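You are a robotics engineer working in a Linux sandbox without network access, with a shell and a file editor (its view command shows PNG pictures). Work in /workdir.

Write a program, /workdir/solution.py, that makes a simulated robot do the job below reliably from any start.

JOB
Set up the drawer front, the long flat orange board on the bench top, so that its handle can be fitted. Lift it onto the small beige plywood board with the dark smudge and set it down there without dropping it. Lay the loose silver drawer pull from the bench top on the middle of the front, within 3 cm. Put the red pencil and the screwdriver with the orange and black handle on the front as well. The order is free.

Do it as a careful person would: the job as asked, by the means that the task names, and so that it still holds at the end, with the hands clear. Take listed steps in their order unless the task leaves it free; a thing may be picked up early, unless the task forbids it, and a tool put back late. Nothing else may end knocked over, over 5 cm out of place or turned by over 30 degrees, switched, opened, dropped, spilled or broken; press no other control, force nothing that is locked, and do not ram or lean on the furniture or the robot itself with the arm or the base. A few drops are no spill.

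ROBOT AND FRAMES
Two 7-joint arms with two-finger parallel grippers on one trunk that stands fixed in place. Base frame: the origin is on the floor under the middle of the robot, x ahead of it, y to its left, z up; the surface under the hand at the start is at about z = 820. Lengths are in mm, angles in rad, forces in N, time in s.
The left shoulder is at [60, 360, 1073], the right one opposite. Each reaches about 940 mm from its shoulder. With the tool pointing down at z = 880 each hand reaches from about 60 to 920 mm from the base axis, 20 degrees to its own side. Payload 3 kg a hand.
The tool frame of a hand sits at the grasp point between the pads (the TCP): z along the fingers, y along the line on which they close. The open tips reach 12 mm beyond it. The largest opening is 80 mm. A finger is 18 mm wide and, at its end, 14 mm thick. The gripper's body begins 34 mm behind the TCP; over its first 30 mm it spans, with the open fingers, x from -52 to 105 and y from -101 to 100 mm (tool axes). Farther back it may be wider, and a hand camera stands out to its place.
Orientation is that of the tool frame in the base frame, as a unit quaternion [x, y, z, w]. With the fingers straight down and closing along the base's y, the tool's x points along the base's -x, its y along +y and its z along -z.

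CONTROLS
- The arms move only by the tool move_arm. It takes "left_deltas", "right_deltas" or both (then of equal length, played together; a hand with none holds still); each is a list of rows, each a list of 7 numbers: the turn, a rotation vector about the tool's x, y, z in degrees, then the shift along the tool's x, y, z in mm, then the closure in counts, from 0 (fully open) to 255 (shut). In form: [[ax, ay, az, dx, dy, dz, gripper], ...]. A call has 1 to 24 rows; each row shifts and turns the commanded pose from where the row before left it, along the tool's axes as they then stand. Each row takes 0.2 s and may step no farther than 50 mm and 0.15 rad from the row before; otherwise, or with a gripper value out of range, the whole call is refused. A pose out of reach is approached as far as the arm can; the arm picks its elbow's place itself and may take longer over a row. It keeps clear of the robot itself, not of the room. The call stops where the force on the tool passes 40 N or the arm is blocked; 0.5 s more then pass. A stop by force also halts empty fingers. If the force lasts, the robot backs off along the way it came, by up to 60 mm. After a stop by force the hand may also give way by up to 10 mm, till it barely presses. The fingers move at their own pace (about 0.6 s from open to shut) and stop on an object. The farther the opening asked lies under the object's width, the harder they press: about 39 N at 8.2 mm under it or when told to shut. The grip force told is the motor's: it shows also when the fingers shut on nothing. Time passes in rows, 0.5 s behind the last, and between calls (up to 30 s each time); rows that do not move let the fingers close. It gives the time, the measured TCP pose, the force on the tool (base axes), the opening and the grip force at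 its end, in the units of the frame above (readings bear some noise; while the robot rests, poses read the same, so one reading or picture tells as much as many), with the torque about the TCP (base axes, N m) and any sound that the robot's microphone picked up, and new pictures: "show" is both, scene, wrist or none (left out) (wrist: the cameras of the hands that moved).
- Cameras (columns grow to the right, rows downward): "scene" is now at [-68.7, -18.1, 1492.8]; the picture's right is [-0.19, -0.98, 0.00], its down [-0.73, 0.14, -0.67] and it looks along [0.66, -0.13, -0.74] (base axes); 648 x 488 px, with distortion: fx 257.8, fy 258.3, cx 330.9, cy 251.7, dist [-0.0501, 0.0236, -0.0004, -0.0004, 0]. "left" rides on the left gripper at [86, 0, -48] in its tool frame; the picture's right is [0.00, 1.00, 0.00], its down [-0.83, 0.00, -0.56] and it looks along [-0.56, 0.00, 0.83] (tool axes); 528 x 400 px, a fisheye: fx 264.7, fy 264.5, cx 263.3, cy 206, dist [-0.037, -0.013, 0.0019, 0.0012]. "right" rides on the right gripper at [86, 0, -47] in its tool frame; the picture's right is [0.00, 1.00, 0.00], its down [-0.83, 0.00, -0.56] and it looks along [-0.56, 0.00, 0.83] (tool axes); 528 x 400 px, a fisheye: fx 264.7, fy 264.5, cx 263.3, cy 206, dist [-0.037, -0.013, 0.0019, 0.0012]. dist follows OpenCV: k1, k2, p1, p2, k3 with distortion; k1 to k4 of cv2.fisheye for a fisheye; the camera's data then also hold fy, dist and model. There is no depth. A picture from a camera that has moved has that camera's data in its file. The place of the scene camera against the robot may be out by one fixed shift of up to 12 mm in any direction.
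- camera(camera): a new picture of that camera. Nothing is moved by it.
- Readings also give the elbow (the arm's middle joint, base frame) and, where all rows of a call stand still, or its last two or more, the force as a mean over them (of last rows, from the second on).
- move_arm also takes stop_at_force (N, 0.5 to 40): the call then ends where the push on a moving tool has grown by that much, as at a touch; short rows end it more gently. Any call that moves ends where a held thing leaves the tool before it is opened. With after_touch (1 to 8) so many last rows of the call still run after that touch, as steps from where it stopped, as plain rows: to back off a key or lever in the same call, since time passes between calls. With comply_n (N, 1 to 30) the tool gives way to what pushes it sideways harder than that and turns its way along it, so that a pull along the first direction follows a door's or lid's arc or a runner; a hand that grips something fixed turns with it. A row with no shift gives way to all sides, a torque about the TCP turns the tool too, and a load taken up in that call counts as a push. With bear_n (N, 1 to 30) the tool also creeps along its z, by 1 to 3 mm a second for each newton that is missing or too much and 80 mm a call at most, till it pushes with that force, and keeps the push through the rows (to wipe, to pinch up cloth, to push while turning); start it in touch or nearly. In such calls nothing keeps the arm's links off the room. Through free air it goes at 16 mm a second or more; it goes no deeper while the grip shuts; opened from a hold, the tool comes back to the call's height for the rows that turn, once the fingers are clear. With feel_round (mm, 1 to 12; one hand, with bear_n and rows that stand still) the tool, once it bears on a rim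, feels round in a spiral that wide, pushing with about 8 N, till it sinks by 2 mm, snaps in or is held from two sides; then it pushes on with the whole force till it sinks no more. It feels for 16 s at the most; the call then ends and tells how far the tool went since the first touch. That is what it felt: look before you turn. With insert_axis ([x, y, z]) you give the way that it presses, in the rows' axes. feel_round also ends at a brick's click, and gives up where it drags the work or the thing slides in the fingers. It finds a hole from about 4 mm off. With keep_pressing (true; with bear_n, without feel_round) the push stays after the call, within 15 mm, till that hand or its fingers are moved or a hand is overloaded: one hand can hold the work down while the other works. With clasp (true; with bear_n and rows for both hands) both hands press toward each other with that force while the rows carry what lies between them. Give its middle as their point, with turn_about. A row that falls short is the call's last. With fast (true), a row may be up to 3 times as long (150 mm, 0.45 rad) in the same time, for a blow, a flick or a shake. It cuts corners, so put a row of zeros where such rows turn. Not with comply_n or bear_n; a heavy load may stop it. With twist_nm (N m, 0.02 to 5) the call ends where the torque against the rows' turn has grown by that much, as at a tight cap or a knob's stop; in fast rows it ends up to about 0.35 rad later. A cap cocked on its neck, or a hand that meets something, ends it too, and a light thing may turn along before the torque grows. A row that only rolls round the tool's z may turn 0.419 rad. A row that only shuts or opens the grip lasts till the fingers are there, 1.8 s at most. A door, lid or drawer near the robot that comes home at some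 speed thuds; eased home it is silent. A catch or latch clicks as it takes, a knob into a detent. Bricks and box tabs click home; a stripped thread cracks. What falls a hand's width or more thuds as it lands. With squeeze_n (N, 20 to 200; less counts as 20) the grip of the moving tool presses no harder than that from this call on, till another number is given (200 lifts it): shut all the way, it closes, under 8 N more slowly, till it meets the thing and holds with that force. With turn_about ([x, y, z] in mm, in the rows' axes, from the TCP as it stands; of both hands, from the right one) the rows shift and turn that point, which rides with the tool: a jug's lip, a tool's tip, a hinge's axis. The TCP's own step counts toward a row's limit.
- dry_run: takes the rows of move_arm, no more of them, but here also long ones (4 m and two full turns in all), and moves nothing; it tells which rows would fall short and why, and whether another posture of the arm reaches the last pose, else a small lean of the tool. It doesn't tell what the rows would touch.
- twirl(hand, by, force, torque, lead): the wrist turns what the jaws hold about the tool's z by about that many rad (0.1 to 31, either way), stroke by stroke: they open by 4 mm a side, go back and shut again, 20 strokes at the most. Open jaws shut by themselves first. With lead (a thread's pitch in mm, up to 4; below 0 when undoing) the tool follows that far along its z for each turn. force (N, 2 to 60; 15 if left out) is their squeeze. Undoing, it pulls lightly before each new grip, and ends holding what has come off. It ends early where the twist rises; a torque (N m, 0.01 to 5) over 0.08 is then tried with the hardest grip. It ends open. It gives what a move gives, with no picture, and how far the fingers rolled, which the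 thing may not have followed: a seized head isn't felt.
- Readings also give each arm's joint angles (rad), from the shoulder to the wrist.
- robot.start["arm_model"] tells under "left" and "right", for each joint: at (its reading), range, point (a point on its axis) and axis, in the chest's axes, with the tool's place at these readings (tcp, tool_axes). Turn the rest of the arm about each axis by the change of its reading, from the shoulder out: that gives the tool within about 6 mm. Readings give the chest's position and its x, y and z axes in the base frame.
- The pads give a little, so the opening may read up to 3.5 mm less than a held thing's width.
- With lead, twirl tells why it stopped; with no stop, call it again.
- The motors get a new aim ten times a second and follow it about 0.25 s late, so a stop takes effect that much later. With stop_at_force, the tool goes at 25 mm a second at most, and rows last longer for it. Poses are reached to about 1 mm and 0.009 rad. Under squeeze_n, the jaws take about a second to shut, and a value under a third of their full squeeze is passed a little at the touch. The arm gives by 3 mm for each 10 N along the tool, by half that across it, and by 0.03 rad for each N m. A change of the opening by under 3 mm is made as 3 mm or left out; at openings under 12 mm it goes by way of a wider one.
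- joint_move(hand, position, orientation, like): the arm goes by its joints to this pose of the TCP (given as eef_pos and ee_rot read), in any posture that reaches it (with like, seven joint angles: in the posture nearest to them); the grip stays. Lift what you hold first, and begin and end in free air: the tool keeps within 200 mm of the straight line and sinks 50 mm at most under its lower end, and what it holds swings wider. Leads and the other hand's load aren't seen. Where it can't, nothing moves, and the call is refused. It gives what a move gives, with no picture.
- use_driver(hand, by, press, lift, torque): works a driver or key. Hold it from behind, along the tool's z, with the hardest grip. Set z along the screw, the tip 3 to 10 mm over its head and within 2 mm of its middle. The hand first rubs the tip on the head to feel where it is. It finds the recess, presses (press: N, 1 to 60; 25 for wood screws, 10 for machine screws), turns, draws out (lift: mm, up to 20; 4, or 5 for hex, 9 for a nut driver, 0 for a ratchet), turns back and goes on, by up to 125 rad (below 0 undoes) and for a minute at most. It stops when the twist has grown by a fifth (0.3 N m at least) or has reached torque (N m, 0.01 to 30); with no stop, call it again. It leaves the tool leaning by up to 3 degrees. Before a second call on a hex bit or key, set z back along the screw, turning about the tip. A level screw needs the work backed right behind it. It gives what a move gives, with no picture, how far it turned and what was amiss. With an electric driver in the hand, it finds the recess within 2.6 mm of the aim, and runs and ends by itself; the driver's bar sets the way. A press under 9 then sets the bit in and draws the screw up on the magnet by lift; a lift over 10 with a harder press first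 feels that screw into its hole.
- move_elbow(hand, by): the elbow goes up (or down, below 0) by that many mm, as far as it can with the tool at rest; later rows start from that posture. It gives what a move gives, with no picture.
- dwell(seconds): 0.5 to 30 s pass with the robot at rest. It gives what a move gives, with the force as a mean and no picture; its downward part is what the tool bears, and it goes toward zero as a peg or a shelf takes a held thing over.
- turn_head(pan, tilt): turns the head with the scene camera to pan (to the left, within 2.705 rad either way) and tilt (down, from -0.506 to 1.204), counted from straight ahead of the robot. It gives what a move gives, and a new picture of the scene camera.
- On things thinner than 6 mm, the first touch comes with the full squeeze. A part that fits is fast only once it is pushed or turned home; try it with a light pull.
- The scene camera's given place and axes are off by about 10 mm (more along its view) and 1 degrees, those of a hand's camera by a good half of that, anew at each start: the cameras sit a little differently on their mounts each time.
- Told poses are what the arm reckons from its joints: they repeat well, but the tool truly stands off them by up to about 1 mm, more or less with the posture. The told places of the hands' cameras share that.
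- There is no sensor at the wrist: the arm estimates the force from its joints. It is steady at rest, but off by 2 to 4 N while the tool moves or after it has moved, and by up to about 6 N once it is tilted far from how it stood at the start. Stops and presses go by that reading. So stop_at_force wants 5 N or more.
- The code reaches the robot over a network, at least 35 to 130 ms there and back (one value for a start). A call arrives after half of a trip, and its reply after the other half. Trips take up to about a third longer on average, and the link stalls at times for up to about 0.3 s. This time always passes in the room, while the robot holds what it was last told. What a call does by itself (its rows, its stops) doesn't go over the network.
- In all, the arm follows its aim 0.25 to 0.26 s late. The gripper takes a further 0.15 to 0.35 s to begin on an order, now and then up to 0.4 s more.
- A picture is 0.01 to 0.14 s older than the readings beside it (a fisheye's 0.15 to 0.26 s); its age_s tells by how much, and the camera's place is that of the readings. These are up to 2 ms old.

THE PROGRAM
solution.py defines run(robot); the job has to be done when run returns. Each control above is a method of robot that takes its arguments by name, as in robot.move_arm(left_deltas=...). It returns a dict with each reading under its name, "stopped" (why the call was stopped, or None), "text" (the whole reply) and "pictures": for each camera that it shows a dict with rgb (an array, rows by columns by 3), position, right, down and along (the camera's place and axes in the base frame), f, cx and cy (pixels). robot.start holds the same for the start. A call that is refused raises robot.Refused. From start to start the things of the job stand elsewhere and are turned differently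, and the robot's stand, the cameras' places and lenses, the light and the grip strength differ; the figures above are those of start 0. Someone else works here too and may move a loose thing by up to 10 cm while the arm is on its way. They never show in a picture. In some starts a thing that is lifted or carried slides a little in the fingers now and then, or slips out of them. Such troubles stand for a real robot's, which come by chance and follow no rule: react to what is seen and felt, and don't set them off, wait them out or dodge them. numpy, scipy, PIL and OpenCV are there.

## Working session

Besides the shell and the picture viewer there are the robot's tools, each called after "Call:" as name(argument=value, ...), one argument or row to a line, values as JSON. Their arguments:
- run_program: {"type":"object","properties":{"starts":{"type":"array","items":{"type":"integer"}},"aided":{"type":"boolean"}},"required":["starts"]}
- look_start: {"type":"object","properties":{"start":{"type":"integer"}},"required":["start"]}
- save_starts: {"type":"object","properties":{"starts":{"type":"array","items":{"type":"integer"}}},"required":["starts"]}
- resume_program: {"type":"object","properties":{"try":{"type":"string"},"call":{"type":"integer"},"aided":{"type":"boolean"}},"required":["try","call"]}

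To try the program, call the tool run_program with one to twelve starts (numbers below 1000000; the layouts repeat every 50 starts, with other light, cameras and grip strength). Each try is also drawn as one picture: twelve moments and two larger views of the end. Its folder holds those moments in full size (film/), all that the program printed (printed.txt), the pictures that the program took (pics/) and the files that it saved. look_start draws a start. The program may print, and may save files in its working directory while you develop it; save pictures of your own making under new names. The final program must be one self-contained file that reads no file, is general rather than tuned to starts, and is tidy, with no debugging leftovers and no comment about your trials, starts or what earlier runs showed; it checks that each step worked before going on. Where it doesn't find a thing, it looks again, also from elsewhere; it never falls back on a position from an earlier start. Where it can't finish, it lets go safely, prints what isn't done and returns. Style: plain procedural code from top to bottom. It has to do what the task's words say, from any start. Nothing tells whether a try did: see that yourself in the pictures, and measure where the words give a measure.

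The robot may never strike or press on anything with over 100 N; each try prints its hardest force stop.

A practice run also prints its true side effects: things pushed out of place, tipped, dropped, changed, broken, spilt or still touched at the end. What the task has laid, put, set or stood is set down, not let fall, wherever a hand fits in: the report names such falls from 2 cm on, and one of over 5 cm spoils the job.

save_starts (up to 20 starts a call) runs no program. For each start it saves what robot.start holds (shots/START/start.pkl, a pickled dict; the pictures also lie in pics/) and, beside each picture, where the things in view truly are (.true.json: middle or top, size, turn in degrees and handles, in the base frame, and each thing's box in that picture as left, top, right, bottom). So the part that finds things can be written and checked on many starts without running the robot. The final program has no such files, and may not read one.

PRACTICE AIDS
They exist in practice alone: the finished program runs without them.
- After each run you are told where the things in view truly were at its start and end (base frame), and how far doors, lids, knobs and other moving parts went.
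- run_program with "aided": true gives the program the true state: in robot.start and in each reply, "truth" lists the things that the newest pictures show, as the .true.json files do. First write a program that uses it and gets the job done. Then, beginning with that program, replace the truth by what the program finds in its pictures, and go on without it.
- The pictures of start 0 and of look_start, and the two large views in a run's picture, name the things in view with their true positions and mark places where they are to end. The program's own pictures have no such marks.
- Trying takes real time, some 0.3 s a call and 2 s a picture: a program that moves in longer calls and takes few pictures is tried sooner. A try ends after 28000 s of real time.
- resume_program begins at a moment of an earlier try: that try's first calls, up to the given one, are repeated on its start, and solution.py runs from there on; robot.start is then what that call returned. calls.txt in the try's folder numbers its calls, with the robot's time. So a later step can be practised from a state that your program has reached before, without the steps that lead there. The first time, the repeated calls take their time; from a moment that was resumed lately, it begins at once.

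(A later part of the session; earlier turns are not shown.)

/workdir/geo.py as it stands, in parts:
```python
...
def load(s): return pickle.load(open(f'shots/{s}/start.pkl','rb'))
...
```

```bash
cd /workdir && awk '/plan_transfer screwdriver/{f=1} f' runs/017_start28/log.txt | grep -v "survey" | grep -v "FIND [fp]" | cut -c1-200 | head -120
```

```text
   plan_transfer screwdriver -> {'hand': 'left', 'take': array([844. , 264.1, 836. , -65.7,   0. ,  -8. ]), 'put': array([577.1, 352.6, 877. , -72.2,   0. ,  -8. ]), 'width': 50}
113 215.6 transfer/pick_up/travel r [ 478.4 -359.3 1098.7    0.2   -0.1    0.2] F[ 0.7 -0.7 -1. ] w80.0 q57[ 2.4 -0.1  1.1  0.1] ely-397 
114 218.4 transfer/pick_up/travel l [843.4 265.7 930.4 -65.7   0.3  -8. ] F[ 0.6 -0.1  1.5] w80.0 q57[ 1.  -0.8  1.3 -0.8] ely415 
115 219.5 transfer/pick_up l [843.2 266.1 930.2 -65.4   0.2  -8. ] F[ 0.9 -0.2  1.2] w80.0 q57[ 1.  -0.8  1.3 -0.8] ely417 
116 cam left transfer/pick_up/snap
   AGAIN screwdriver ok 0.72 shift 2.7 0.6 err [ 1.8 -0.1] -0.2
117 221.4 transfer/pick_up l [843.6 268.4 884.8 -65.    0.3  -7.9] F[0.4 0.  1.6] w80.0 q57[ 1.  -0.8  1.2 -0.7] ely420 
118 cam left transfer/pick_up/snap
   AGAIN screwdriver ok 0.69 shift 0.4 0.0 err [ 2.1 -0.4] -0.1
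119 223.3 transfer/pick_up/set_jaws l [843.5 268.3 884.8 -65.    0.3  -7.9] F[0.4 0.  1.7] w49.9 q57[ 1.  -0.8  1.2 -0.7] ely420 
120 224.2 transfer/pick_up l [843.4 268.9 874.6 -65.    0.3  -7.9] F[0.8 0.2 1.6] w49.9 q57[ 1.  -0.8  1.2 -0.8] ely420 
121 227.2 transfer/pick_up l [843.8 269.4 835.2 -65.    0.2  -7.9] F[1.5 0.3 1. ] w49.9 q57[ 1.  -0.8  1.1 -0.8] ely418 
122 228.8 transfer/pick_up/set_jaws l [843.3 269.2 834.8 -65.    0.3  -7.9] F[1.7 0.2 0.8] w31.7 q57[ 1.  -0.8  1.1 -0.8] ely418 
123 229.9 transfer/carry l [843.2 269.5 857.8 -65.    0.3  -7.9] F[ 1.  -0.2 -0.9] w31.7 q57[ 1.  -0.8  1.1 -0.8] ely421 
124 231.5 transfer/carry l [776.5 290.7 859.2 -66.6   0.1  -8. ] F[ 1.6 -0.3  0. ] w31.7 q57[ 1.5 -0.9  1.  -0.7] ely488 
125 232.6 transfer/carry l [776.5 290.9 884.2 -66.6   0.2  -8. ] F[ 0.6 -0.2 -1.3] w31.7 q57[ 1.5 -0.8  1.  -0.7] ely488 
126 233.6 transfer/carry l [767.4 290.9 884.9 -67.2   0.3  -7.9] F[ 0.8 -0.3 -0.4] w31.7 q57[ 1.5 -0.8  1.  -0.7] ely493 stopped in row 3 (left hand): the arm was blocked (forearm on something outside
127 237.6 do_next/transfer l [767.5 291.7 837.1 -67.2   0.3  -7.9] F[ 1.2  0.  -0.1] w31.7 q57[ 1.5 -0.9  1.  -0.7] ely491  <the left forearm leant on something, up to 12 N>
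128 239.2 transfer/set_jaws l [767.5 291.7 837.1 -67.2   0.3  -7.9] F[ 1.1 -0.1  0.7] w49.6 q57[ 1.5 -0.9  1.  -0.7] ely491 
129 240.6 transfer/rise l [766.9 290.6 895.5 -67.2   0.3  -7.9] F[0.8 0.3 0.9] w49.6 q57[ 1.5 -0.8  1.  -0.7] ely492 stopped in row 5 (left hand): the arm was blocked; the commanded pose is now the me
   TRUTH screwdriver [752. 329. 835. 113.   0.]
   FIND screwdriver 4 0.72 [751.7 327.9] 112 z820 err [-0.9  0.7] -1.2
   plan_transfer screwdriver -> {'hand': 'left', 'take': array([768.4, 286.2, 836. , -68.2,   0. ,   0. ]), 'put': array([577.2, 352.8, 877. , -72.1,   0. ,   0. ]), 'width': 50}
137 263.9 transfer/pick_up/travel r [ 480.1 -360.9 1098.2    0.1   -0.2   -0.3] F[ 1.6  0.  -0.5] w80.0 q57[ 2.4 -0.1  1.1  0.1] ely-401 
138 266.6 transfer/pick_up/travel l [768.7 286.2 930.7 -68.2   0.1  -0.1] F[1.4 0.5 0.3] w79.7 q57[ 1.4 -0.9  1.2 -0.7] ely465 
139 267.7 transfer/pick_up l [768.8 286.3 930.9 -68.1   0.1  -0.1] F[1.4 0.5 0.2] w79.7 q57[ 1.4 -0.9  1.2 -0.7] ely465 
140 cam left transfer/pick_up/snap
   AGAIN screwdriver ok 0.76 shift 2.1 0.4 err [1.1 0.2] -0.8
141 269.6 transfer/pick_up l [768.3 288.1 885.9 -68.1   0.1  -0.1] F[0.9 0.1 1. ] w79.7 q57[ 1.5 -0.9  1.2 -0.6] ely470 
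142 cam left transfer/pick_up/snap
   AGAIN screwdriver ok 0.68 shift 1.6 0.1 err [2.7 0. ] -0.7
143 271.3 transfer/pick_up/set_jaws l [768.3 288.1 886.  -67.6   0.1  -0.1] F[ 0.9 -0.1  1.3] w49.6 q57[ 1.5 -0.9  1.2 -0.6] ely470 
144 272.2 transfer/pick_up l [768.6 289.7 875.9 -67.6   0.1  -0.1] F[ 0.3 -0.6  1.5] w49.6 q57[ 1.5 -0.9  1.2 -0.6] ely471 
145 275.2 transfer/pick_up l [768.9 289.7 835.8 -67.6   0.1  -0.1] F[0.2 0.2 1.2] w49.6 q57[ 1.4 -0.9  1.1 -0.6] ely469 
146 276.8 transfer/pick_up/set_jaws l [769.  289.7 835.8 -67.6   0.1  -0.1] F[0.4 0.1 1.1] w31.7 q57[ 1.4 -0.9  1.1 -0.6] ely469 
147 278.3 transfer/carry l [768.5 290.3 885.  -67.6   0.1  -0.1] F[ 0.4  0.6 -1.4] w31.7 q57[ 1.5 -0.9  1.2 -0.6] ely471 
148 279.7 transfer/carry l [736.7 299.6 885.1 -68.5  -0.1   0.1] F[1.4 0.7 0.2] w31.7 q57[ 1.6 -0.9  1.1 -0.6] ely491 stopped in row 4 (left hand): the arm was blocked (forearm on something outside); 
149 283.7 do_next/transfer l [736.7 299.8 835.7 -68.5  -0.1   0.1] F[1.1 0.8 1.5] w31.7 q57[ 1.6 -0.9  1.  -0.6] ely490  <the left forearm leant on something, up to 10 N>
150 285.2 transfer/set_jaws l [736.7 299.8 835.7 -68.5  -0.1   0.1] F[1.1 0.7 1.9] w49.6 q57[ 1.6 -0.9  1.  -0.6] ely490 
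151 286.4 transfer/rise l [736.5 298.6 871.8 -68.5  -0.1   0.1] F[0.7 0.7 0.3] w49.6 q57[ 1.6 -0.9  1.1 -0.6] ely491 stopped in row 4 (left hand): the arm was blocked (forearm on something outside); t
   TRUTH screwdriver [720. 339. 835. 112.   0.]
   FIND screwdriver 4 0.75 [720.4 339.4] 111 z820 err [ 0.2 -0.6] -0.7
   plan_transfer screwdriver -> {'hand': 'left', 'take': array([736.8, 297.5, 836. , -68.7,   0. ,   0. ]), 'put': array([577.2, 353.6, 877. , -72.1,   0. ,   0. ]), 'width': 50}
159 311.1 transfer/pick_up/travel r [ 480.6 -360.4 1098.6    0.1   -0.1   -0.1] F[ 1.4  0.1 -0.7] w80.0 q57[ 2.4 -0.1  1.1  0.1] ely-406 
160 313.8 transfer/pick_up/travel l [736.2 297.7 931.1 -68.8  -0.1  -0.3] F[1.  0.4 1.7] w79.7 q57[ 1.6 -0.9  1.2 -0.6] ely490 
161 314.9 transfer/pick_up l [736.2 297.8 931.3 -68.8  -0.1  -0.3] F[0.8 0.4 1.5] w79.7 q57[ 1.6 -0.9  1.2 -0.6] ely490 
162 cam left transfer/pick_up/snap
   AGAIN screwdriver ok 0.81 shift 1.8 0.1 err [ 2.  -0.4] -0.6
163 316.4 transfer/pick_up l [735.7 297.5 898.1 -68.9   0.   -0.2] F[0.6 0.  1.1] w79.7 q57[ 1.6 -0.9  1.1 -0.6] ely492 stopped in row 5 (left hand): the arm was blocked; the commanded pose is now the
164 cam left transfer/pick_up/snap
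   AGAIN screwdriver ok 0.76 shift 0.5 0.2 err [ 1.5 -0.6] -0.5
165 318.3 transfer/pick_up/set_jaws l [735.8 297.7 898.  -68.9   0.   -0.2] F[ 0.7 -0.1  1.1] w49.6 q57[ 1.6 -0.9  1.1 -0.6] ely492  <the left forearm leant on something, up to 9 N>
166 319.4 transfer/pick_up l [736.6 299.2 876.2 -68.4  -0.1  -0.1] F[-0.3 -0.1  2.6] w49.6 q57[ 1.6 -0.9  1.1 -0.6] ely491  <the left forearm leant on something, up to 11 N>
167 322.4 transfer/pick_up l [736.3 300.1 836.8 -68.4  -0.1  -0.2] F[0.3 0.1 2.3] w49.6 q57[ 1.6 -0.9  1.  -0.6] ely490  <the left forearm leant on something, up to 16 N>
168 324.5 transfer/pick_up/set_jaws l [736.3 300.1 836.8 -68.4  -0.1  -0.2] F[0.4 0.  2.3] w32.0 q57[ 1.6 -0.9  1.  -0.6] ely490 
169 325.7 transfer/carry l [735.7 295.6 857.3 -68.7  -0.1  -0.3] F[ 1.3  0.7 -0.9] w32.0 q57[ 1.6 -0.9  1.1 -0.6] ely491 stopped in row 4 (left hand): the arm was blocked; the commanded pose is now th
170 328.3 do_next/transfer l [735.4 295.8 836.8 -68.7  -0.1  -0.3] F[0.6 0.1 1.2] w32.0 q57[ 1.6 -1.   1.  -0.6] ely491 stopped in row 8 (left hand): the force on the tool changed by as much as was as
171 329.9 transfer/set_jaws l [735.4 295.8 836.8 -68.7  -0.1  -0.3] F[0.8 0.  1. ] w49.9 q57[ 1.6 -1.   1.  -0.6] ely491 
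172 331.4 transfer/rise l [735.5 296.2 935.2 -68.7  -0.1  -0.3] F[ 0.7  0.1 -1. ] w49.9 q57[ 1.6 -0.8  1.2 -0.6] ely487 
   TRUTH screwdriver [719. 335. 835. 112.   0.]
   FIND screwdriver 4 0.75 [719.3 334.8] 111 z820 err [-0.3 -0.2] -0.7
   plan_transfer screwdriver -> {'hand': 'left', 'take': array([735.6, 292.9, 836. , -68.7,   0. ,   0. ]), 'put': array([577.1, 352.3, 877. , -72.2,   0. ,   0. ]), 'width': 50}
179 354.7 transfer/pick_up/travel r [ 480.4 -360.6 1099.2    0.    -0.    -0.1] F[ 0.6 -0.2 -0.1] w80.0 q57[ 2.4 -0.2  1.1  0.1] ely-410 
180 357.3 transfer/pick_up/travel l [735.6 293.3 930.8 -68.9   0.1   0.1] F[1.  0.1 0.6] w80.0 q57[ 1.6 -0.9  1.2 -0.6] ely486 
181 358.6 transfer/pick_up l [735.6 293.3 930.8 -68.7   0.1   0.1] F[1.  0.3 0.3] w80.0 q57[ 1.6 -0.9  1.2 -0.6] ely486 
182 cam left transfer/pick_up/snap
   AGAIN screwdriver ok 0.80 shift 1.9 0.0 err [ 1.7 -0.4] -0.7
183 360.4 transfer/pick_up l [734.9 294.8 886.  -68.7   0.1   0.1] F[0.8 0.1 1.8] w80.0 q57[ 1.6 -0.9  1.1 -0.6] ely491 
184 cam left transfer/pick_up/snap
   AGAIN screwdriver ok 0.77 shift 1.0 0.1 err [ 2.6 -0.6] -0.6
185 362.1 transfer/pick_up/set_jaws l [734.9 294.8 886.  -68.7   0.1   0.1] F[0.7 0.1 1.8] w49.9 q57[ 1.6 -0.9  1.1 -0.6] ely491 
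186 363.0 transfer/pick_up l [735.4 296.  875.3 -68.7   0.1   0.1] F[ 0.2 -0.1  2.3] w49.9 q57[ 1.6 -0.9  1.1 -0.6] ely491 
187 365.7 transfer/pick_up l [734.7 295.5 846.4 -68.8   0.1   0.1] F[-0.5  0.1  1.7] w49.9 q57[ 1.6 -1.   1.1 -0.6] ely491 stopped in row 11 (left hand): the arm was blocked; the commanded pose is now
188 367.2 transfer/rise l [735.4 295.8 934.9 -68.8   0.1   0.1] F[ 1.5 -0.3 -0.8] w49.9 q57[ 1.6 -0.9  1.2 -0.6] ely489  <the left forearm leant on something, up to 12 N>
   FIND screwdriver 4 0.74 [719.4 334.5] 111 z820 err [-0.6 -0.2] -0.9
   plan_transfer screwdriver -> {'hand': 'left', 'take': array([735.6, 292.6, 836. , -68.9,   0. ,   0. ]), 'put': array([577.3, 352.3, 877. , -72.1,   0. ,   0. ]), 'width': 50}
195 389.1 transfer/pick_up/travel r [ 480.9 -360.3 1099.    -0.2    0.1   -0. ] F[ 0.2 -0.7  0.7] w80.0 q57[ 2.4 -0.2  1.1  0.1] ely-413 
196 391.7 transfer/pick_up/travel l [735.9 293.1 930.2 -69.2   0.1  -0.1] F[0.4 0.1 1.6] w80.0 q57[ 1.6 -0.9  1.2 -0.6] ely490 
197 392.9 transfer/pick_up l [736.  293.1 930.4 -68.9   0.1  -0.1] F[0.5 0.2 1.4] w80.0 q57[ 1.6 -0.9  1.2 -0.6] ely490 
198 cam left transfer/pick_up/snap
   AGAIN screwdriver ok 0.80 shift 2.4 0.2 err [ 1.7 -0.9] -0.7
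199 394.4 transfer/pick_up l [735.9 294.3 894.2 -69.    0.1  -0.1] F[ 0.8 -0.5  0.5] w80.0 q57[ 1.6 -0.9  1.1 -0.6] ely492 stopped in row 5 (left hand): the arm was blocked; the commanded pose is now 
200 cam left transfer/pick_up/snap
   AGAIN screwdriver ok 0.76 shift 0.3 0.1 err [ 1.5 -0.6] -0.6
201 396.1 transfer/pick_up/set_jaws l [736.2 294.5 894.4 -69.   -0.1  -0.1] F[ 0.8 -0.6  0.4] w49.9 q57[ 1.6 -0.9  1.1 -0.6] ely492  <the left forearm leant on something, up to 5 N>
202 397.0 transfer/pick_up l [735.1 294.1 876.2 -68.7  -0.    0. ] F[0.8 0.2 1.7] w49.9 q57[ 1.6 -0.9  1.1 -0.6] ely492  <the left forearm leant on something, up to 16 N>
203 400.0 transfer/pick_up l [734.9 295.3 836.2 -68.5  -0.    0. ] F[-0.1 -0.5  2.2] w49.9 q57[ 1.6 -1.   1.  -0.6] ely492  <the left forearm leant on something, up to 13 N>
204 401.6 transfer/pick_up/set_jaws l [735.  295.2 836.1 -68.5  -0.    0. ] F[-0.1 -0.5  2.3] w32.0 q57[ 1.6 -1.   1.  -0.6] ely492 
205 402.8 transfer/carry l [734.  290.7 856.1 -68.8  -0.   -0.3] F[ 1.6  0.1 -0.5] w32.0 q57[ 1.6 -1.   1.1 -0.6] ely492 stopped in row 4 (left hand): the arm was blocked; the commanded pose is now th
206 404.8 do_next/transfer l [733.6 291.2 836.1 -68.8  -0.   -0.3] F[1.1 1.9 2.2] w32.0 q57[ 1.6 -1.   1.  -0.6] ely491  <the left forearm leant on something, up to 14 N>
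207 406.3 transfer/set_jaws l [733.4 291.1 835.1 -68.8  -0.   -0.3] F[1.2 0.7 1.1] w49.9 q57[ 1.6 -1.   1.  -0.6] ely491  <the left forearm leant on something, up to 7 N>
208 407.9 transfer/rise l [733.8 291.8 934.3 -68.8  -0.   -0.3] F[ 0.7 -0.8  0. ] w49.9 q57[ 1.6 -0.9  1.2 -0.6] ely488  <the left forearm leant on something, up to 8 N>
   TRUTH screwdriver [718. 331. 835. 111.   0.]
   FIND screwdriver 4 0.75 [717.7 330.4] 111 z820 err [-0.4  0.5] -0.4
   plan_transfer screwdriver -> {'hand': 'left', 'take': array([733.5, 288.3, 836. , -69.4,   0. ,   0. ]), 'put': array([577. , 352.3, 877. , -72.1,   0. ,   0. ]), 'width': 50}
215 430.0 transfer/pick_up/travel r [ 480.8 -360.  1101.5    0.3    0.2   -0.3] F[1.7 0.8 0.7] w80.0 q57[ 2.4 -0.2  1.1  0.2] ely-419 
216 432.5 transfer/pick_up/travel l [733.7 288.5 930.6 -69.6   0.2   0.1] F[ 0.6 -0.1  1.2] w80.0 q57[ 1.6 -0.9  1.2 -0.6] ely490 
217 433.7 transfer/pick_up l [733.7 288.5 930.7 -69.4   0.2   0.1] F[ 0.7 -0.1  1.1] w80.0 q57[ 1.6 -0.9  1.2 -0.6] ely490 
218 cam left transfer/pick_up/snap
   AGAIN screwdriver ok 0.81 shift 2.1 -0.0 err [ 1.5 -0.2] -0.4
219 436.1 transfer/pick_up l [732.9 288.9 891.1 -69.4   0.2   0.1] F[0.7 0.4 0.4] w80.0 q57[ 1.6 -0.9  1.1 -0.6] ely485 stopped in row 5 (left hand): the arm was blocked; the commanded pose is now the
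220 cam left transfer/pick_up/snap
   AGAIN screwdriver ok 0.77 shift 1.2 -0.0 err [ 2.7 -0. ] -0.5
221 437.8 transfer/pick_up/set_jaws l [732.9 288.8 891.1 -69.4   0.2   0.1] F[0.5 0.5 0.4] w49.9 q57[ 1.6 -0.9  1.1 -0.6] ely485 
222 438.7 transfer/pick_up l [733.4 290.5 875.8 -69.4   0.2   0.1] F[ 1.2 -0.7  1.4] w49.9 q57[ 1.6 -0.9  1.1 -0.6] ely486 
223 441.7 transfer/pick_up l [733.1 291.  836.7 -69.4   0.2   0.1] F[1.8 0.  2.7] w49.9 q57[ 1.6 -0.9  1.  -0.6] ely485 
224 443.3 transfer/pick_up/set_jaws l [733.3 291.4 837.1 -69.4  -0.1  -0.1] F[0.7 1.1 5.1] w32.0 q57[ 1.6 -0.9  1.  -0.6] ely484 
225 444.8 transfer/carry l [732.7 291.1 885.  -69.4  -0.1  -0.1] F[ 1.   0.6 -0.3] w32.0 q57[ 1.6 -0.9  1.1 -0.6] ely486 
226 445.8 transfer/carry l [722.2 292.7 884.2 -69.5  -0.3  -0.2] F[2.4 0.1 1. ] w32.0 q57[ 1.7 -0.9  1.1 -0.6] ely491 stopped in row 3 (left hand): the arm was blocked (forearm on something outside); 
227 449.8 do_next/transfer l [722.6 293.  837.3 -69.5  -0.3  -0.2] F[ 1.  -0.1  0.8] w32.0 q57[ 1.7 -0.9  1.  -0.6] ely488  <the left forearm leant on something, up to 12 N>
228 451.4 transfer/set_jaws l [722.8 293.  836.2 -69.5  -0.3  -0.2] F[1.2 0.  1.7] w49.9 q57[ 1.7 -0.9  1.  -0.6] ely489 
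229 452.5 transfer/rise l [723.2 292.6 870.7 -69.5  -0.3  -0.2] F[ 1.2 -0.8  0.5] w49.9 q57[ 1.7 -0.9  1.  -0.6] ely489 stopped in row 4 (left hand): the arm was blocked (forearm on something outside)
   TRUTH screwdriver [707. 333. 835. 111.   0.]
   FIND screwdriver 4 0.77 [707.5 331.9] 110 z820 err [-1.2 -0.1] -0.8
   plan_transfer screwdriver -> {'hand': 'left', 'take': array([723.1, 289.6, 836. , -69.8,   0. ,   0. ]), 'put': array([577.4, 352.6, 877. , -72.2,   0. ,   0. ]), 'width': 50}
237 475.7 transfer/pick_up/travel r [ 481.6 -358.9 1101.4    0.2    0.3   -0.2] F[ 0.  -0.4  1.6] w80.0 q57[ 2.4 -0.2  1.1  0.2] ely-422 
238 478.2 transfer/pick_up/travel l [723.3 289.4 931.4 -70.   -0.2  -0.3] F[1.1 0.4 2.2] w80.0 q57[ 1.7 -0.9  1.1 -0.6] ely491  <the left forearm leant on something, up to 5 N>
239 479.4 transfer/pick_up l [723.  289.2 931.1 -69.8  -0.2  -0.3] F[1.1 0.5 1.8] w80.0 q57[ 1.7 -0.9  1.1 -0.6] ely491 
240 cam left transfer/pick_up/snap
   AGAIN screwdriver ok 0.81 shift 2.2 -0.0 err [ 0.9 -0.6] -0.8
```

View /workdir/runs/017_start28/film.png

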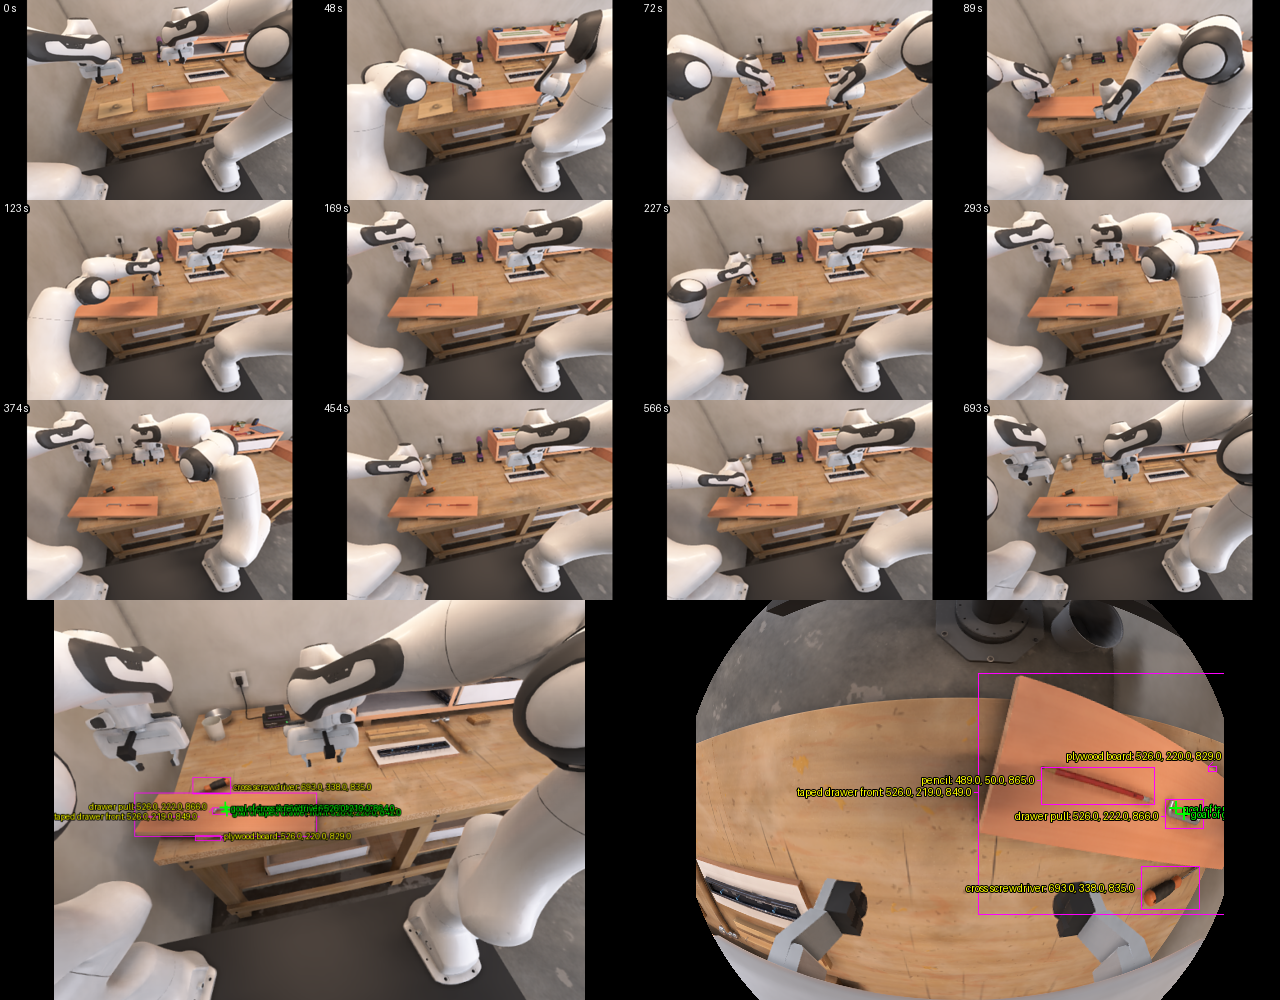

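```bash
cd /workdir && for r in runs/015_* runs/016_* runs/017_*; do echo "$r $(grep -o 'find_wall.*' $r/log.txt) lean=$(grep -c leant $r/log.txt) $(grep 'max elbow' $r/printed.txt)"; done; grep -v "cam \|FIND\|TRUTH\|AGAIN" runs/017_start28/log.txt | head -100 | sed -E 's/F\[[^]]*\] w[0-9.]+ //g' | cut -c1-220
```

```text
runs/015_start10 find_wall  -> 598.0 lean=0 max elbow y 404.0
runs/015_start11 find_wall  -> 596.0 lean=0 max elbow y 395.1
runs/015_start12 find_wall  -> 596.0 lean=0 max elbow y 403.0
runs/015_start14 find_wall  -> 646.0 lean=0 max elbow y 478.1
runs/015_start4 find_wall  -> 596.0 lean=0 max elbow y 444.4
runs/015_start5 find_wall  -> 596.0 lean=0 max elbow y 378.1
runs/015_start6 find_wall  -> 596.0 lean=0 max elbow y 471.0
runs/015_start9 find_wall  -> 596.0 lean=0 max elbow y 380.9
runs/016_start15 find_wall  -> 596.0 lean=0 max elbow y 397.1
runs/016_start16 find_wall  -> 596.0 lean=0 max elbow y 369.1
runs/016_start17 find_wall  -> 596.0 lean=0 max elbow y 368.1
runs/016_start18 find_wall  -> 646.0 lean=0 max elbow y 463.1
runs/016_start19 find_wall  -> 598.0 lean=0 max elbow y 383.0
runs/016_start20 find_wall  -> 646.0 lean=0 max elbow y 424.1
runs/016_start21 find_wall  -> 596.0 lean=0 max elbow y 435.0
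runs/016_start22 find_wall  -> 596.0 lean=0 max elbow y 453.0
runs/017_start1 find_wall  -> 648.0 lean=0 max elbow y 482.0
runs/017_start13 find_wall  -> 596.0 lean=1 max elbow y 474.9
runs/017_start23 find_wall  -> 648.0 lean=0 max elbow y 422.9
runs/017_start24 find_wall  -> 596.0 lean=4 max elbow y 486.1
runs/017_start25 find_wall  -> 648.0 lean=0 max elbow y 506.3
runs/017_start26 find_wall  -> 598.0 lean=0 max elbow y 419.0
runs/017_start27 find_wall  -> 596.0 lean=6 max elbow y 482.0
runs/017_start28 find_wall  -> 596.0 lean=49 max elbow y 493.1
runs/017_start29 find_wall  -> 648.0 lean=0 max elbow y 479.0
runs/017_start3 find_wall  -> 596.0 lean=0 max elbow y 445.0
runs/017_start7 find_wall  -> 646.0 lean=0 max elbow y 413.9
1 1.8 calibrate/look_from l [ 639.9  260.7 1120.     0.    -0.     0. ] q57[ 1.8 -0.   1.2  0.2] ely342 | r [ 639.8 -239.2 1119.9    0.    -0.     0. ] q57[ 1.8 -0.   1.2  0.2] ely-339 
4 4.5 calibrate/look_from l [ 660.3  200.4 1000.1  -59.8    0.     0.3] q57[ 1.9 -0.   1.  -0.8] ely326 | r [ 659.7 -199.4  999.8   60.1   -0.1   -0.2] q57[ 1.9 -0.1  1.  -0.8] ely-329 
7 8.6 calibrate/look_from l [ 600.   300.5 1059.5   44.8   -0.    10. ] q57[2.  0.1 1.2 0.8] ely352 | r [ 599.9 -259.3 1060.   -44.9   -0.2   10. ] q57[2.  0.2 1.2 0.9] ely-345 
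10 10.9 calibrate/look_from l [ 520.4  240.7 1119.9   -0.1    0.     9.8] q57[2.1 0.  1.4 0.2] ely351 | r [ 499.8 -319.9 1119.4   -0.    -0.1    9.8] q57[2.2 0.  1.4 0.1] ely-363 
   find_wall  -> 596.0
13 17.3 survey/look_from l [ 570.   170.5 1130.2    0.    -0.     9.8] q57[1.8 0.1 1.4 0.3] ely327 | r [ 570.2 -329.9 1129.2   -0.1   -0.1    9.8] q57[1.9 0.  1.4 0.1] ely-357 
16 20.1 survey/look_from l [ 730.1  290.8 1080.4   -0.1   -0.2    8.1] q57[1.3 0.  1.5 0.1] ely336 | r [ 699.5  -79.5 1050.3   -0.2    0.2    8.1] q57[1.2 0.  1.4 0.4] ely-272 
   plan_front  -> (-1, {'at': array([525.1, 220.2]), 'turn': np.float64(78.0), 'base': 838.0}, [])
19 42.4 do_next/set_front/look_from l [ 622.4  -46.1 1024.3   15.4   -0.1    0.1] q57[ 1.5 -0.   1.2  0.9] ely237 | r [ 398.9 -588.5 1024.2   15.6    0.    -0.1] q57[ 2.6 -0.2  0.9 -0.7] ely-384 
22 44.6 do_next/set_front/carry_front l [622.7 -46.4 871.   15.4  -0.1   0.1] q57[ 1.6 -0.1  0.9  0.9] ely216 | r [ 398.5 -588.6  870.5   15.6    0.    -0.1] q57[ 2.7  0.   0.4 -0.9] ely-405 
23 47.0 do_next/set_front/carry_front l [622.7 -45.8 834.8  15.4  -0.1   0.1] q57[ 1.6 -0.1  0.8  0.9] ely209 | r [ 398.8 -588.1  834.2   15.6   -0.     0. ] q57[ 2.7  0.2  0.3 -1. ] ely-409 
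24 47.9 set_front/carry_front/press l [621.1 -46.7 834.7  15.4  -0.1   0.1] q57[ 1.6 -0.1  0.8  0.9] ely208 | r [ 401.7 -589.2  834.6   15.6   -0.     0. ] q57[ 2.7  0.2  0.3 -1. ] ely-409 
25 48.9 set_front/carry_front/press l [618.8 -45.8 834.8  15.4  -0.1   0.1] q57[ 1.6 -0.1  0.8  0.9] ely210 | r [ 404.3 -588.5  834.7   15.6    0.    -0.1] q57[ 2.7  0.2  0.3 -1. ] ely-408 
26 49.8 set_front/carry_front/press l [617.1 -46.4 834.6  15.4  -0.1   0.1] q57[ 1.6 -0.1  0.8  0.9] ely209 | r [ 405.6 -588.8  833.8   15.6    0.    -0.1] q57[ 2.7  0.2  0.3 -1. ] ely-408 
27 50.8 set_front/carry_front/press l [614.9 -45.8 834.7  15.4  -0.1   0.1] q57[ 1.6 -0.1  0.8  0.9] ely209 | r [ 405.8 -588.8  833.6   16.    -0.2   -0. ] q57[ 2.7  0.2  0.3 -1. ] ely-409 
28 51.8 set_front/carry_front/press l [613.4 -46.3 834.5  15.4  -0.1   0.1] q57[ 1.6 -0.1  0.8  0.9] ely210 | r [ 405.9 -588.8  833.5   16.1   -0.2    0.1] q57[ 2.7  0.2  0.3 -1. ] ely-409 
29 52.7 set_front/carry_front/press l [613.  -45.9 834.8  16.    0.   -0.1] q57[ 1.6 -0.1  0.8  1. ] ely209 | r [ 405.9 -588.8  833.5   16.2   -0.2    0.1] q57[ 2.7  0.2  0.3 -1. ] ely-409 
30 53.9 set_front/carry_front/press l [612.9 -48.  835.   16.   -0.    0. ] q57[ 1.6 -0.1  0.8  1. ] ely209 | r [ 405.8 -586.   833.6   16.1   -0.1   -0. ] q57[ 2.7  0.2  0.3 -1. ] ely-408 
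31 55.0 set_front/carry_front/press l [612.3 -50.9 835.3  16.   -0.1  -0. ] q57[ 1.6 -0.1  0.8  1. ] ely207 | r [ 405.8 -583.6  833.9   16.    -0.1   -0. ] q57[ 2.7  0.2  0.3 -1. ] ely-407 
32 56.2 set_front/carry_front/press l [612.3 -54.3 834.9  16.   -0.1  -0. ] q57[ 1.6 -0.1  0.8  1. ] ely206 | r [ 405.8 -583.6  833.8   15.9   -0.     0. ] q57[ 2.7  0.2  0.3 -1. ] ely-407 
33 57.4 set_front/carry_front/press l [612.3 -54.4 834.9  16.   -0.1  -0. ] q57[ 1.6 -0.1  0.8  1. ] ely206 | r [ 405.8 -583.5  833.8   15.9   -0.     0. ] q57[ 2.7  0.2  0.3 -1. ] ely-407 
34 58.5 set_front/carry_front/press l [612.3 -54.4 834.7  15.9  -0.3  -0. ] q57[ 1.6 -0.1  0.8  1. ] ely205 | r [ 405.8 -583.5  833.8   15.9   -0.     0. ] q57[ 2.7  0.2  0.3 -1. ] ely-407 
35 59.3 set_front/carry_front/press l [612.3 -54.5 834.6  15.9  -0.5   0.1] q57[ 1.6 -0.1  0.8  1. ] ely205 | r [ 405.7 -583.5  833.8   15.9   -0.     0. ] q57[ 2.7  0.2  0.3 -1. ] ely-407 
36 60.0 set_front/carry_front/press l [612.3 -54.5 834.6  15.9  -0.5   0.1] q57[ 1.6 -0.1  0.8  1. ] ely205 | r [ 405.7 -583.5  833.8   15.9   -0.     0. ] q57[ 2.7  0.2  0.3 -1. ] ely-407 
37 60.8 do_next/set_front/carry_front l [612.8 -54.7 834.4  15.4  -0.5   0.2] q57[ 1.6 -0.1  0.8  1. ] ely205 | r [ 405.3 -583.2  833.8   15.2   -0.     0. ] q57[ 2.7  0.2  0.3 -1. ] ely-407 
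38 63.4 do_next/set_front/carry_front l [614.9 -54.3 866.9  15.1  -0.4   0.2] q57[ 1.6 -0.1  0.9  0.9] ely211 | r [ 405.8 -582.   868.4   14.8   -0.1    0.5] q57[ 2.7  0.   0.4 -0.8] ely-405 
39 64.1 set_front/carry_front/press l [616.2 -53.9 867.   14.9  -0.4   0.2] q57[ 1.6 -0.1  0.9  0.9] ely212 | r [ 405.6 -581.4  868.5   14.6   -0.1    0.5] q57[ 2.7 -0.   0.4 -0.8] ely-405 
40 66.1 do_next/set_front/carry_front l [620.2  -1.5 866.7  14.2  -0.3   0.2] q57[ 1.7 -0.1  0.8  0.9] ely234 | r [ 403.2 -526.1  867.8   13.7   -0.1    0.5] q57[ 2.8 -0.1  0.4 -0.6] ely-396 
41 68.1 do_next/set_front/carry_front l [624.9  50.7 867.8  13.6  -0.5  -0.1] q57[ 1.8 -0.1  0.8  0.8] ely255 | r [ 402.  -471.3  867.9   12.9   -0.     0.3] q57[ 2.9 -0.1  0.4 -0.5] ely-387 
42 70.0 do_next/set_front/carry_front l [632.3 103.7 867.7  12.7  -0.3   0.3] q57[ 1.9 -0.   0.7  0.7] ely275 | r [ 402.8 -415.4  867.8   12.1   -0.2    0.6] q57[ 2.9 -0.1  0.4 -0.3] ely-377 
43 72.0 do_next/set_front/carry_front l [643.1 156.  868.4  12.1  -0.2  -0. ] q57[ 2.  -0.   0.7  0.6] ely292 | r [ 406.5 -359.9  867.2   11.1   -0.2    0.6] q57[ 2.9 -0.   0.4 -0.2] ely-367 
44 74.0 do_next/set_front/carry_front l [644.1 207.5 869.   11.3  -0.3  -0.1] q57[ 2.  -0.   0.7  0.5] ely310 | r [ 401.4 -305.1  867.    10.4   -0.3    1. ] q57[ 2.9 -0.   0.4 -0. ] ely-355 
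45 76.1 do_next/set_front/carry_front l [642.4 259.7 869.4  10.6  -0.3  -0.1] q57[ 2.1 -0.   0.7  0.4] ely327 | r [ 393.  -249.8  865.7    9.8   -0.3    0.9] q57[2.9 0.  0.4 0.1] ely-344 
46 78.1 do_next/set_front/carry_front l [647.2 311.7 870.1   9.9  -0.2  -0.2] q57[ 2.1 -0.   0.7  0.3] ely343 | r [ 391.7 -194.9  865.7    8.9   -0.1    0.9] q57[2.8 0.  0.4 0.3] ely-331 
47 80.0 do_next/set_front/carry_front l [652.1 364.  869.6   8.9  -0.2  -0.4] q57[2.1 0.  0.7 0.1] ely359 | r [ 390.  -139.1  865.5    8.1   -0.1    0.8] q57[2.7 0.  0.4 0.4] ely-315 
48 82.0 do_next/set_front/carry_front l [657.1 415.5 870.8   8.1  -0.2  -0.4] q57[2.  0.  0.7 0. ] ely374 | r [389.3 -84.6 865.1   7.3   0.1   0.7] q57[ 2.6 -0.   0.5  0.6] ely-299 
49 84.0 do_next/set_front/carry_front l [661.7 467.5 871.1   7.5  -0.1  -0.4] q57[ 2.   0.   0.7 -0.1] ely391 | r [387.4 -28.8 865.4   6.7   0.2   0.9] q57[ 2.5 -0.1  0.5  0.7] ely-280 
50 85.3 set_front/carry_front/move_both l [661.3 468.1 861.3   7.5  -0.1  -0.4] q57[ 2.   0.   0.7 -0.1] ely392 | r [387.  -28.7 855.5   6.7   0.2   0.9] q57[ 2.5 -0.1  0.5  0.7] ely-276 
51 86.3 carry_front/let_go_of_front/move_both l [661.5 468.  859.5   7.5  -0.1  -0.4] q57[ 2.   0.   0.7 -0.1] ely392 | r [387.2 -28.6 853.7   6.7   0.2   0.9] q57[ 2.5 -0.1  0.5  0.7] ely-275 
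52 87.2 carry_front/let_go_of_front/move_both l [661.7 468.  857.9   7.5  -0.1  -0.5] q57[ 2.   0.   0.7 -0.1] ely391 | r [387.2 -28.3 851.6   6.7   0.2   0.9] q57[ 2.5 -0.1  0.5  0.7] ely-275 
53 88.2 carry_front/let_go_of_front/move_both l [661.6 467.5 857.    7.5  -0.1  -0.4] q57[ 2.   0.   0.7 -0.1] ely391 | r [387.1 -28.6 851.6   6.7   0.2   0.9] q57[ 2.5 -0.1  0.5  0.7] ely-275 
54 89.2 carry_front/let_go_of_front/move_both l [662.  467.6 856.    7.5   0.   -0.5] q57[ 2.   0.   0.7 -0.1] ely392 | r [387.1 -28.4 851.8   6.5   0.2   0.9] q57[ 2.5 -0.1  0.5  0.7] ely-275 
55 90.1 carry_front/let_go_of_front/move_both l [662.2 467.7 855.1   7.5  -0.2  -0.4] q57[ 2.   0.   0.7 -0.1] ely391 | r [387.4 -28.5 852.1   6.5   0.2   0.7] q57[ 2.5 -0.1  0.5  0.8] ely-275 
56 92.7 set_front/carry_front/let_go_of_front l [669.3 473.5 854.7   7.5   0.   -0.5] q57[ 2.   0.   0.7 -0.1] ely395 | r [379.5 -32.8 851.6   6.5  -0.    0.7] q57[ 2.5 -0.1  0.5  0.7] ely-277 
57 94.3 carry_front/let_go_of_front/rise l [668.8 473.6 935.2   7.5   0.   -0.5] q57[ 1.9  0.   0.8 -0.1] ely390 | r [379.4 -32.6 934.7   6.5   0.2   0.7] q57[2.5 0.  0.7 0.7] ely-308 
58 97.4 survey/look_from l [ 569.6  171.4 1130.1    0.    -0.    10. ] q57[1.8 0.  1.4 0.3] ely329 | r [ 568.8 -330.5 1129.2   -0.    -0.3   10.2] q57[1.9 0.  1.4 0.1] ely-358 
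61 100.1 survey/look_from l [ 729.7  291.6 1079.5   -0.2    0.1    8.3] q57[ 1.3 -0.   1.5  0.1] ely344 | r [ 698.9  -80.7 1048.9    0.1    0.1    8.3] q57[1.2 0.1 1.4 0.4] ely-262 
   plan_transfer pull -> {'hand': 'left', 'take': array([ 708.9, -122.8,  834.7,  -89.9,    0. ,  -16. ]), 'put': array([ 533. ,  220.8,  875.7, -102.2,    0. ,  -16. ]), 'width': 28}
64 116.8 transfer/pick_up/travel r [ 478.9 -360.2 1098.9    0.1   -0.2   -0.1] q57[ 2.4 -0.1  1.1  0.1] ely-386 
65 120.4 transfer/pick_up/travel l [ 708.6 -121.   929.6  -90.1   -0.   -16.1] q57[ 1.  -0.2  1.  -0.9] ely227 
66 121.6 transfer/pick_up l [ 708.3 -121.1  929.   -89.9    0.2  -16.1] q57[ 1.1 -0.2  1.  -0.9] ely226 
68 123.4 transfer/pick_up l [ 706.9 -122.9  884.1  -91.     0.   -16.1] q57[ 1.1 -0.2  0.9 -0.9] ely224 
70 125.5 transfer/pick_up/set_jaws l [ 706.9 -122.8  884.2  -91.     0.   -16.1] q57[ 1.1 -0.2  0.9 -0.9] ely224 
71 126.5 transfer/pick_up l [ 707.7 -123.1  874.3  -90.4    0.1  -16.1] q57[ 1.1 -0.2  0.9 -0.9] ely222 
72 129.5 transfer/pick_up l [ 707.7 -123.3  834.9  -90.4    0.1  -16.1] q57[ 1.  -0.2  0.9 -1. ] ely217 
73 131.1 transfer/pick_up/set_jaws l [ 707.6 -123.3  834.7  -90.4    0.1  -16.1] q57[ 1.  -0.2  0.9 -1. ] ely217 
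74 132.2 transfer/carry l [ 707.4 -123.2  857.6  -90.4    0.1  -16.1] q57[ 1.  -0.2  0.9 -0.9] ely220 
75 134.2 transfer/carry l [663.4 -36.8 857.4 -93.1   0.1 -16.2] q57[ 1.6 -0.1  0.7 -1.1] ely285 
76 135.3 transfer/carry l [663.7 -36.6 883.4 -93.    0.1 -16.1] q57[ 1.6 -0.1  0.7 -1. ] ely288 
77 137.3 transfer/carry l [620.   49.3 883.3 -96.2   0.1 -16.1] q57[ 1.9 -0.1  0.6 -1.2] ely337 
78 139.2 transfer/carry l [576.8 135.9 883.6 -99.1   0.4 -16.2] q57[ 2.2  0.   0.6 -1.5] ely369 
79 141.2 transfer/carry l [ 532.6  222.1  883.7 -102.     0.5  -16. ] q57[ 2.4  0.2  0.6 -1.8] ely381 
80 142.6 do_next/transfer l [ 532.6  222.5  876.4 -102.1    0.5  -16. ] q57[ 2.4  0.2  0.6 -1.7] ely384 
81 144.1 transfer/set_jaws l [ 532.5  222.4  875.9 -102.2    0.2  -16. ] q57[ 2.4  0.2  0.5 -1.8] ely384 
82 145.3 transfer/rise l [ 532.2  222.2  935.2 -102.2    0.2  -16. ] q57[ 2.4  0.3  0.7 -1.8] ely355 
83 149.6 survey/look_from l [ 570.1  171.8 1129.9   -0.    -0.1   10.3] q57[ 1.8 -0.   1.4  0.4] ely346 | r [ 569.  -330.  1129.2    0.2   -0.2    9.8] q57[1.9 0.  1.4 0.1] ely-359 
86 152.3 survey/look_from l [ 730.3  291.9 1079.4   -0.1    0.     8.1] q57[ 1.3 -0.4  1.5  0.3] ely408 | r [ 699.   -80.2 1049.1    0.    -0.     8.1] q57[1.2 0.1 1.4 0.4] ely-262 
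   plan_transfer pencil -> {'hand': 'left', 'take': array([723.4,  88.4, 832.7,   0.5,   0. ,   0. ]), 'put': array([ 487.9,   43.4,  873.7, -102.1,    0. ,    0. ]), 'width': 26}
89 168.6 transfer/pick_up/travel r [ 478.6 -359.3 1099.3    0.1   -0.     0. ] q57[ 2.4 -0.1  1.1  0.1] ely-392 
90 170.5 transfer/pick_up/travel l [723.1  90.  926.4   0.5   0.1   0.1] q57[ 1.4 -0.6  1.1  0.7] ely347 
91 171.7 transfer/pick_up l [723.1  89.9 927.    0.5   0.2   0.1] q57[ 1.4 -0.6  1.1  0.7] ely347 
93 173.6 transfer/pick_up l [724.   90.1 882.2   0.5   0.2   0.1] q57[ 1.5 -0.6  1.   0.7] ely344 
95 175.6 transfer/pick_up/set_jaws l [724.   90.1 882.2   0.5   0.2   0.1] q57[ 1.5 -0.6  1.   0.7] ely344 
96 176.6 transfer/pick_up l [724.   90.1 871.8   0.3   0.2   0.1] q57[ 1.5 -0.6  1.   0.7] ely343 
97 179.6 transfer/pick_up l [723.6  90.  832.5   0.3   0.2   0.1] q57[ 1.4 -0.7  1.   0.7] ely344 
98 181.1 transfer/pick_up/set_jaws l [723.7  90.2 832.5   0.3   0.2   0.1] q57[ 1.4 -0.7  1.   0.7] ely344 
99 182.7 transfer/carry l [723.5  90.3 881.5   0.5   0.2   0.1] q57[ 1.5 -0.6  1.   0.7] ely346 
100 184.1 transfer/carry l [664.8  79.2 881.1 -25.2  -0.    0.4] q57[ 1.7 -0.7  1.   0.4] ely365 
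101 185.5 transfer/carry l [605.5  67.4 882.  -50.8   0.2   0.4] q57[ 1.9 -0.7  0.9  0.1] ely382 
102 187.0 transfer/carry l [546.3  56.4 882.1 -76.5   0.4   0.1] q57[ 2.1 -0.8  0.9 -0.3] ely395 
103 188.4 transfer/carry l [ 487.8   44.7  882.6 -102.2    0.3    0.1] q57[ 2.2 -0.9  0.8 -0.6] ely406 
104 189.7 do_next/transfer l [ 487.2   44.7  874.4 -102.1    0.4    0. ] q57[ 2.2 -0.9  0.8 -0.6] ely405 
105 191.1 transfer/set_jaws l [ 487.2   44.7  874.4 -102.1    0.4    0. ] q57[ 2.2 -0.9  0.8 -0.6] ely405 
106 192.4 transfer/rise l [ 488.1   45.   935.8 -102.1    0.3   -0. ] q57[ 2.2 -0.7  0.9 -0.6] ely416 
107 196.4 survey/look_from l [ 570.5  171.1 1130.3   -0.    -0.    10.4] q57[ 1.8 -0.1  1.4  0.5] ely379 | r [ 569.3 -329.2 1129.    -0.    -0.1   10. ] q57[1.9 0.  1.4 0.1] ely-359 
110 199.1 survey/look_from l [ 730.4  291.8 1079.9   -0.    -0.2    8.1] q57[ 1.3 -0.5  1.6  0.4] ely426 | r [ 698.6  -79.5 1048.8   -0.2    0.1    8.3] q57[1.2 0.1 1.4 0.4] ely-258 
   plan_transfer screwdriver -> {'hand': 'left', 'take': array([844. , 264.1, 836. , -65.7,   0. ,  -8. ]), 'put': array([577.1, 352.6, 877. , -72.2,   0. ,  -8. ]), 'width': 50}
113 215.6 transfer/pick_up/travel r [ 478.4 -359.3 1098.7    0.2   -0.1    0.2] q57[ 2.4 -0.1  1.1  0.1] ely-397 
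114 218.4 transfer/pick_up/travel l [843.4 265.7 930.4 -65.7   0.3  -8. ] q57[ 1.  -0.8  1.3 -0.8] ely415 
115 219.5 transfer/pick_up l [843.2 266.1 930.2 -65.4   0.2  -8. ] q57[ 1.  -0.8  1.3 -0.8] ely417 
117 221.4 transfer/pick_up l [843.6 268.4 884.8 -65.    0.3  -7.9] q57[ 1.  -0.8  1.2 -0.7] ely420 
119 223.3 transfer/pick_up/set_jaws l [843.5 268.3 884.8 -65.    0.3  -7.9] q57[ 1.  -0.8  1.2 -0.7] ely420 
120 224.2 transfer/pick_up l [843.4 268.9 874.6 -65.    0.3  -7.9] q57[ 1.  -0.8  1.2 -0.8] ely420 
121 227.2 transfer/pick_up l [843.8 269.4 835.2 -65.    0.2  -7.9] q57[ 1.  -0.8  1.1 -0.8] ely418 
122 228.8 transfer/pick_up/set_jaws l [843.3 269.2 834.8 -65.    0.3  -7.9] q57[ 1.  -0.8  1.1 -0.8] ely418 
123 229.9 transfer/carry l [843.2 269.5 857.8 -65.    0.3  -7.9] q57[ 1.  -0.8  1.1 -0.8] ely421 
124 231.5 transfer/carry l [776.5 290.7 859.2 -66.6   0.1  -8. ] q57[ 1.5 -0.9  1.  -0.7] ely488 
125 232.6 transfer/carry l [776.5 290.9 884.2 -66.6   0.2  -8. ] q57[ 1.5 -0.8  1.  -0.7] ely488 
126 233.6 transfer/carry l [767.4 290.9 884.9 -67.2   0.3  -7.9] q57[ 1.5 -0.8  1.  -0.7] ely493 stopped in row 3 (left hand): the arm was blocked (forearm on something outside); the commanded pose is now th <the left fo
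127 237.6 do_next/transfer l [767.5 291.7 837.1 -67.2   0.3  -7.9] q57[ 1.5 -0.9  1.  -0.7] ely491  <the left forearm leant on something, up to 12 N>
```

```bash
cd /workdir && ls; ls shots | head -3; python3 -c "
import pickle,numpy as np
np.set_printoptions(precision=3,suppress=True,linewidth=200)
s=pickle.load(open('shots/0/start.pkl','rb'))
import pprint; pprint.pprint(s['arm_model'],width=200)
print([k for k in s])
"
```

```text
build.sh
e1.py
e2.py
e3.py
e4.py
e5.py
e6.py
e7.py
geo.py
mont.py
mot.py
offs.py
pics
plantest.py
runs
shots
solution.py
src
start0
stats.py
t_cal.py
t_col.py
t_crop.py
t_crop2.py
t_crop3.py
t_false.py
t_find.py
t_front.py
t_probe.py
t_wall.py
tl.py
v
vd.py
0
1
10
{'left': {'at': [0.10088, -0.31241, 0.14783, 2.25636, 0.04852, 1.19573, 0.2227],
          'axis': [[0.0, 0.0, -1.0], [0.1007, 0.9949, 0.0], [0.3058, -0.0309, -0.9516], [0.2391, 0.9699, 0.0453], [-0.9069, 0.2064, 0.3672], [0.222, 0.975, 0.0002], [0.0008, -0.0004, 1.0]],
          'point': [[60.0, 360.0, 0.0], [60.0, 360.0, 0.0], [-36.6, 369.8, 300.7], [39.4, 349.9, 325.8], [416.3, 260.0, 261.4], [416.3, 260.0, 261.4], [502.0, 240.5, 154.3]],
          'range': [[-2.86234, 2.86234], [-1.72788, 1.72788], [-2.86234, 2.86234], [0.10472, 3.03687], [-2.86234, 2.86234], [-0.57596, 3.12414], [-3.64774, 2.07694]],
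          'slides': [False, False, False, False, False, False, False],
          'tcp': [501.9, 240.5, 54.3],
          'tool_axes': [[-1.0, 0.0012, 0.0008], [0.0012, 1.0, 0.0004], [-0.0008, 0.0004, -1.0]]},
 'right': {'at': [0.26093, 0.07313, 0.08796, 2.01917, -0.00733, 1.04912, 0.35256],
           'axis': [[0.0, 0.0, 1.0], [-0.2579, 0.9662, 0.0], [0.0707, 0.0189, 0.9973], [-0.3415, 0.9399, 0.0064], [0.8139, 0.2992, -0.498], [-0.345, 0.9386, 0.0001], [0.0003, 0.0002, -1.0]],
           'point': [[60.0, -360.0, 0.0], [60.0, -360.0, 0.0], [82.3, -354.0, 315.2], [159.7, -325.9, 309.1], [511.0, -197.4, 189.5], [511.0, -197.4, 189.5], [593.6, -167.0, 82.5]],
           'range': [[-2.86234, 2.86234], [-1.72788, 1.72788], [-2.86234, 2.86234], [0.10472, 3.03687], [-2.86234, 2.86234], [-0.57596, 3.12414], [-3.64774, 2.07694]],
           'slides': [False, False, False, False, False, False, False],
           'tcp': [593.6, -167.0, -17.5],
           'tool_axes': [[-1.0, 0.0004, -0.0003], [0.0004, 1.0, 0.0002], [0.0003, 0.0002, -1.0]]}}
['stopped', 'text', 'time_s', 'left_eef_pos', 'left_ee_rot', 'left_wrist_force', 'left_torque', 'left_gripper_width', 'left_gripper_force', 'left_joint angles', 'left_elbow', 'right_eef_pos', 'right_ee_rot', 'right_wrist_force', 'right_torque', 'right_gripper_width', 'right_gripper_force', 'right_joint angles', 'right_elbow', 'chest position', 'chest axes', 'head pan, tilt', 'pictures', 'arm_model']
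```

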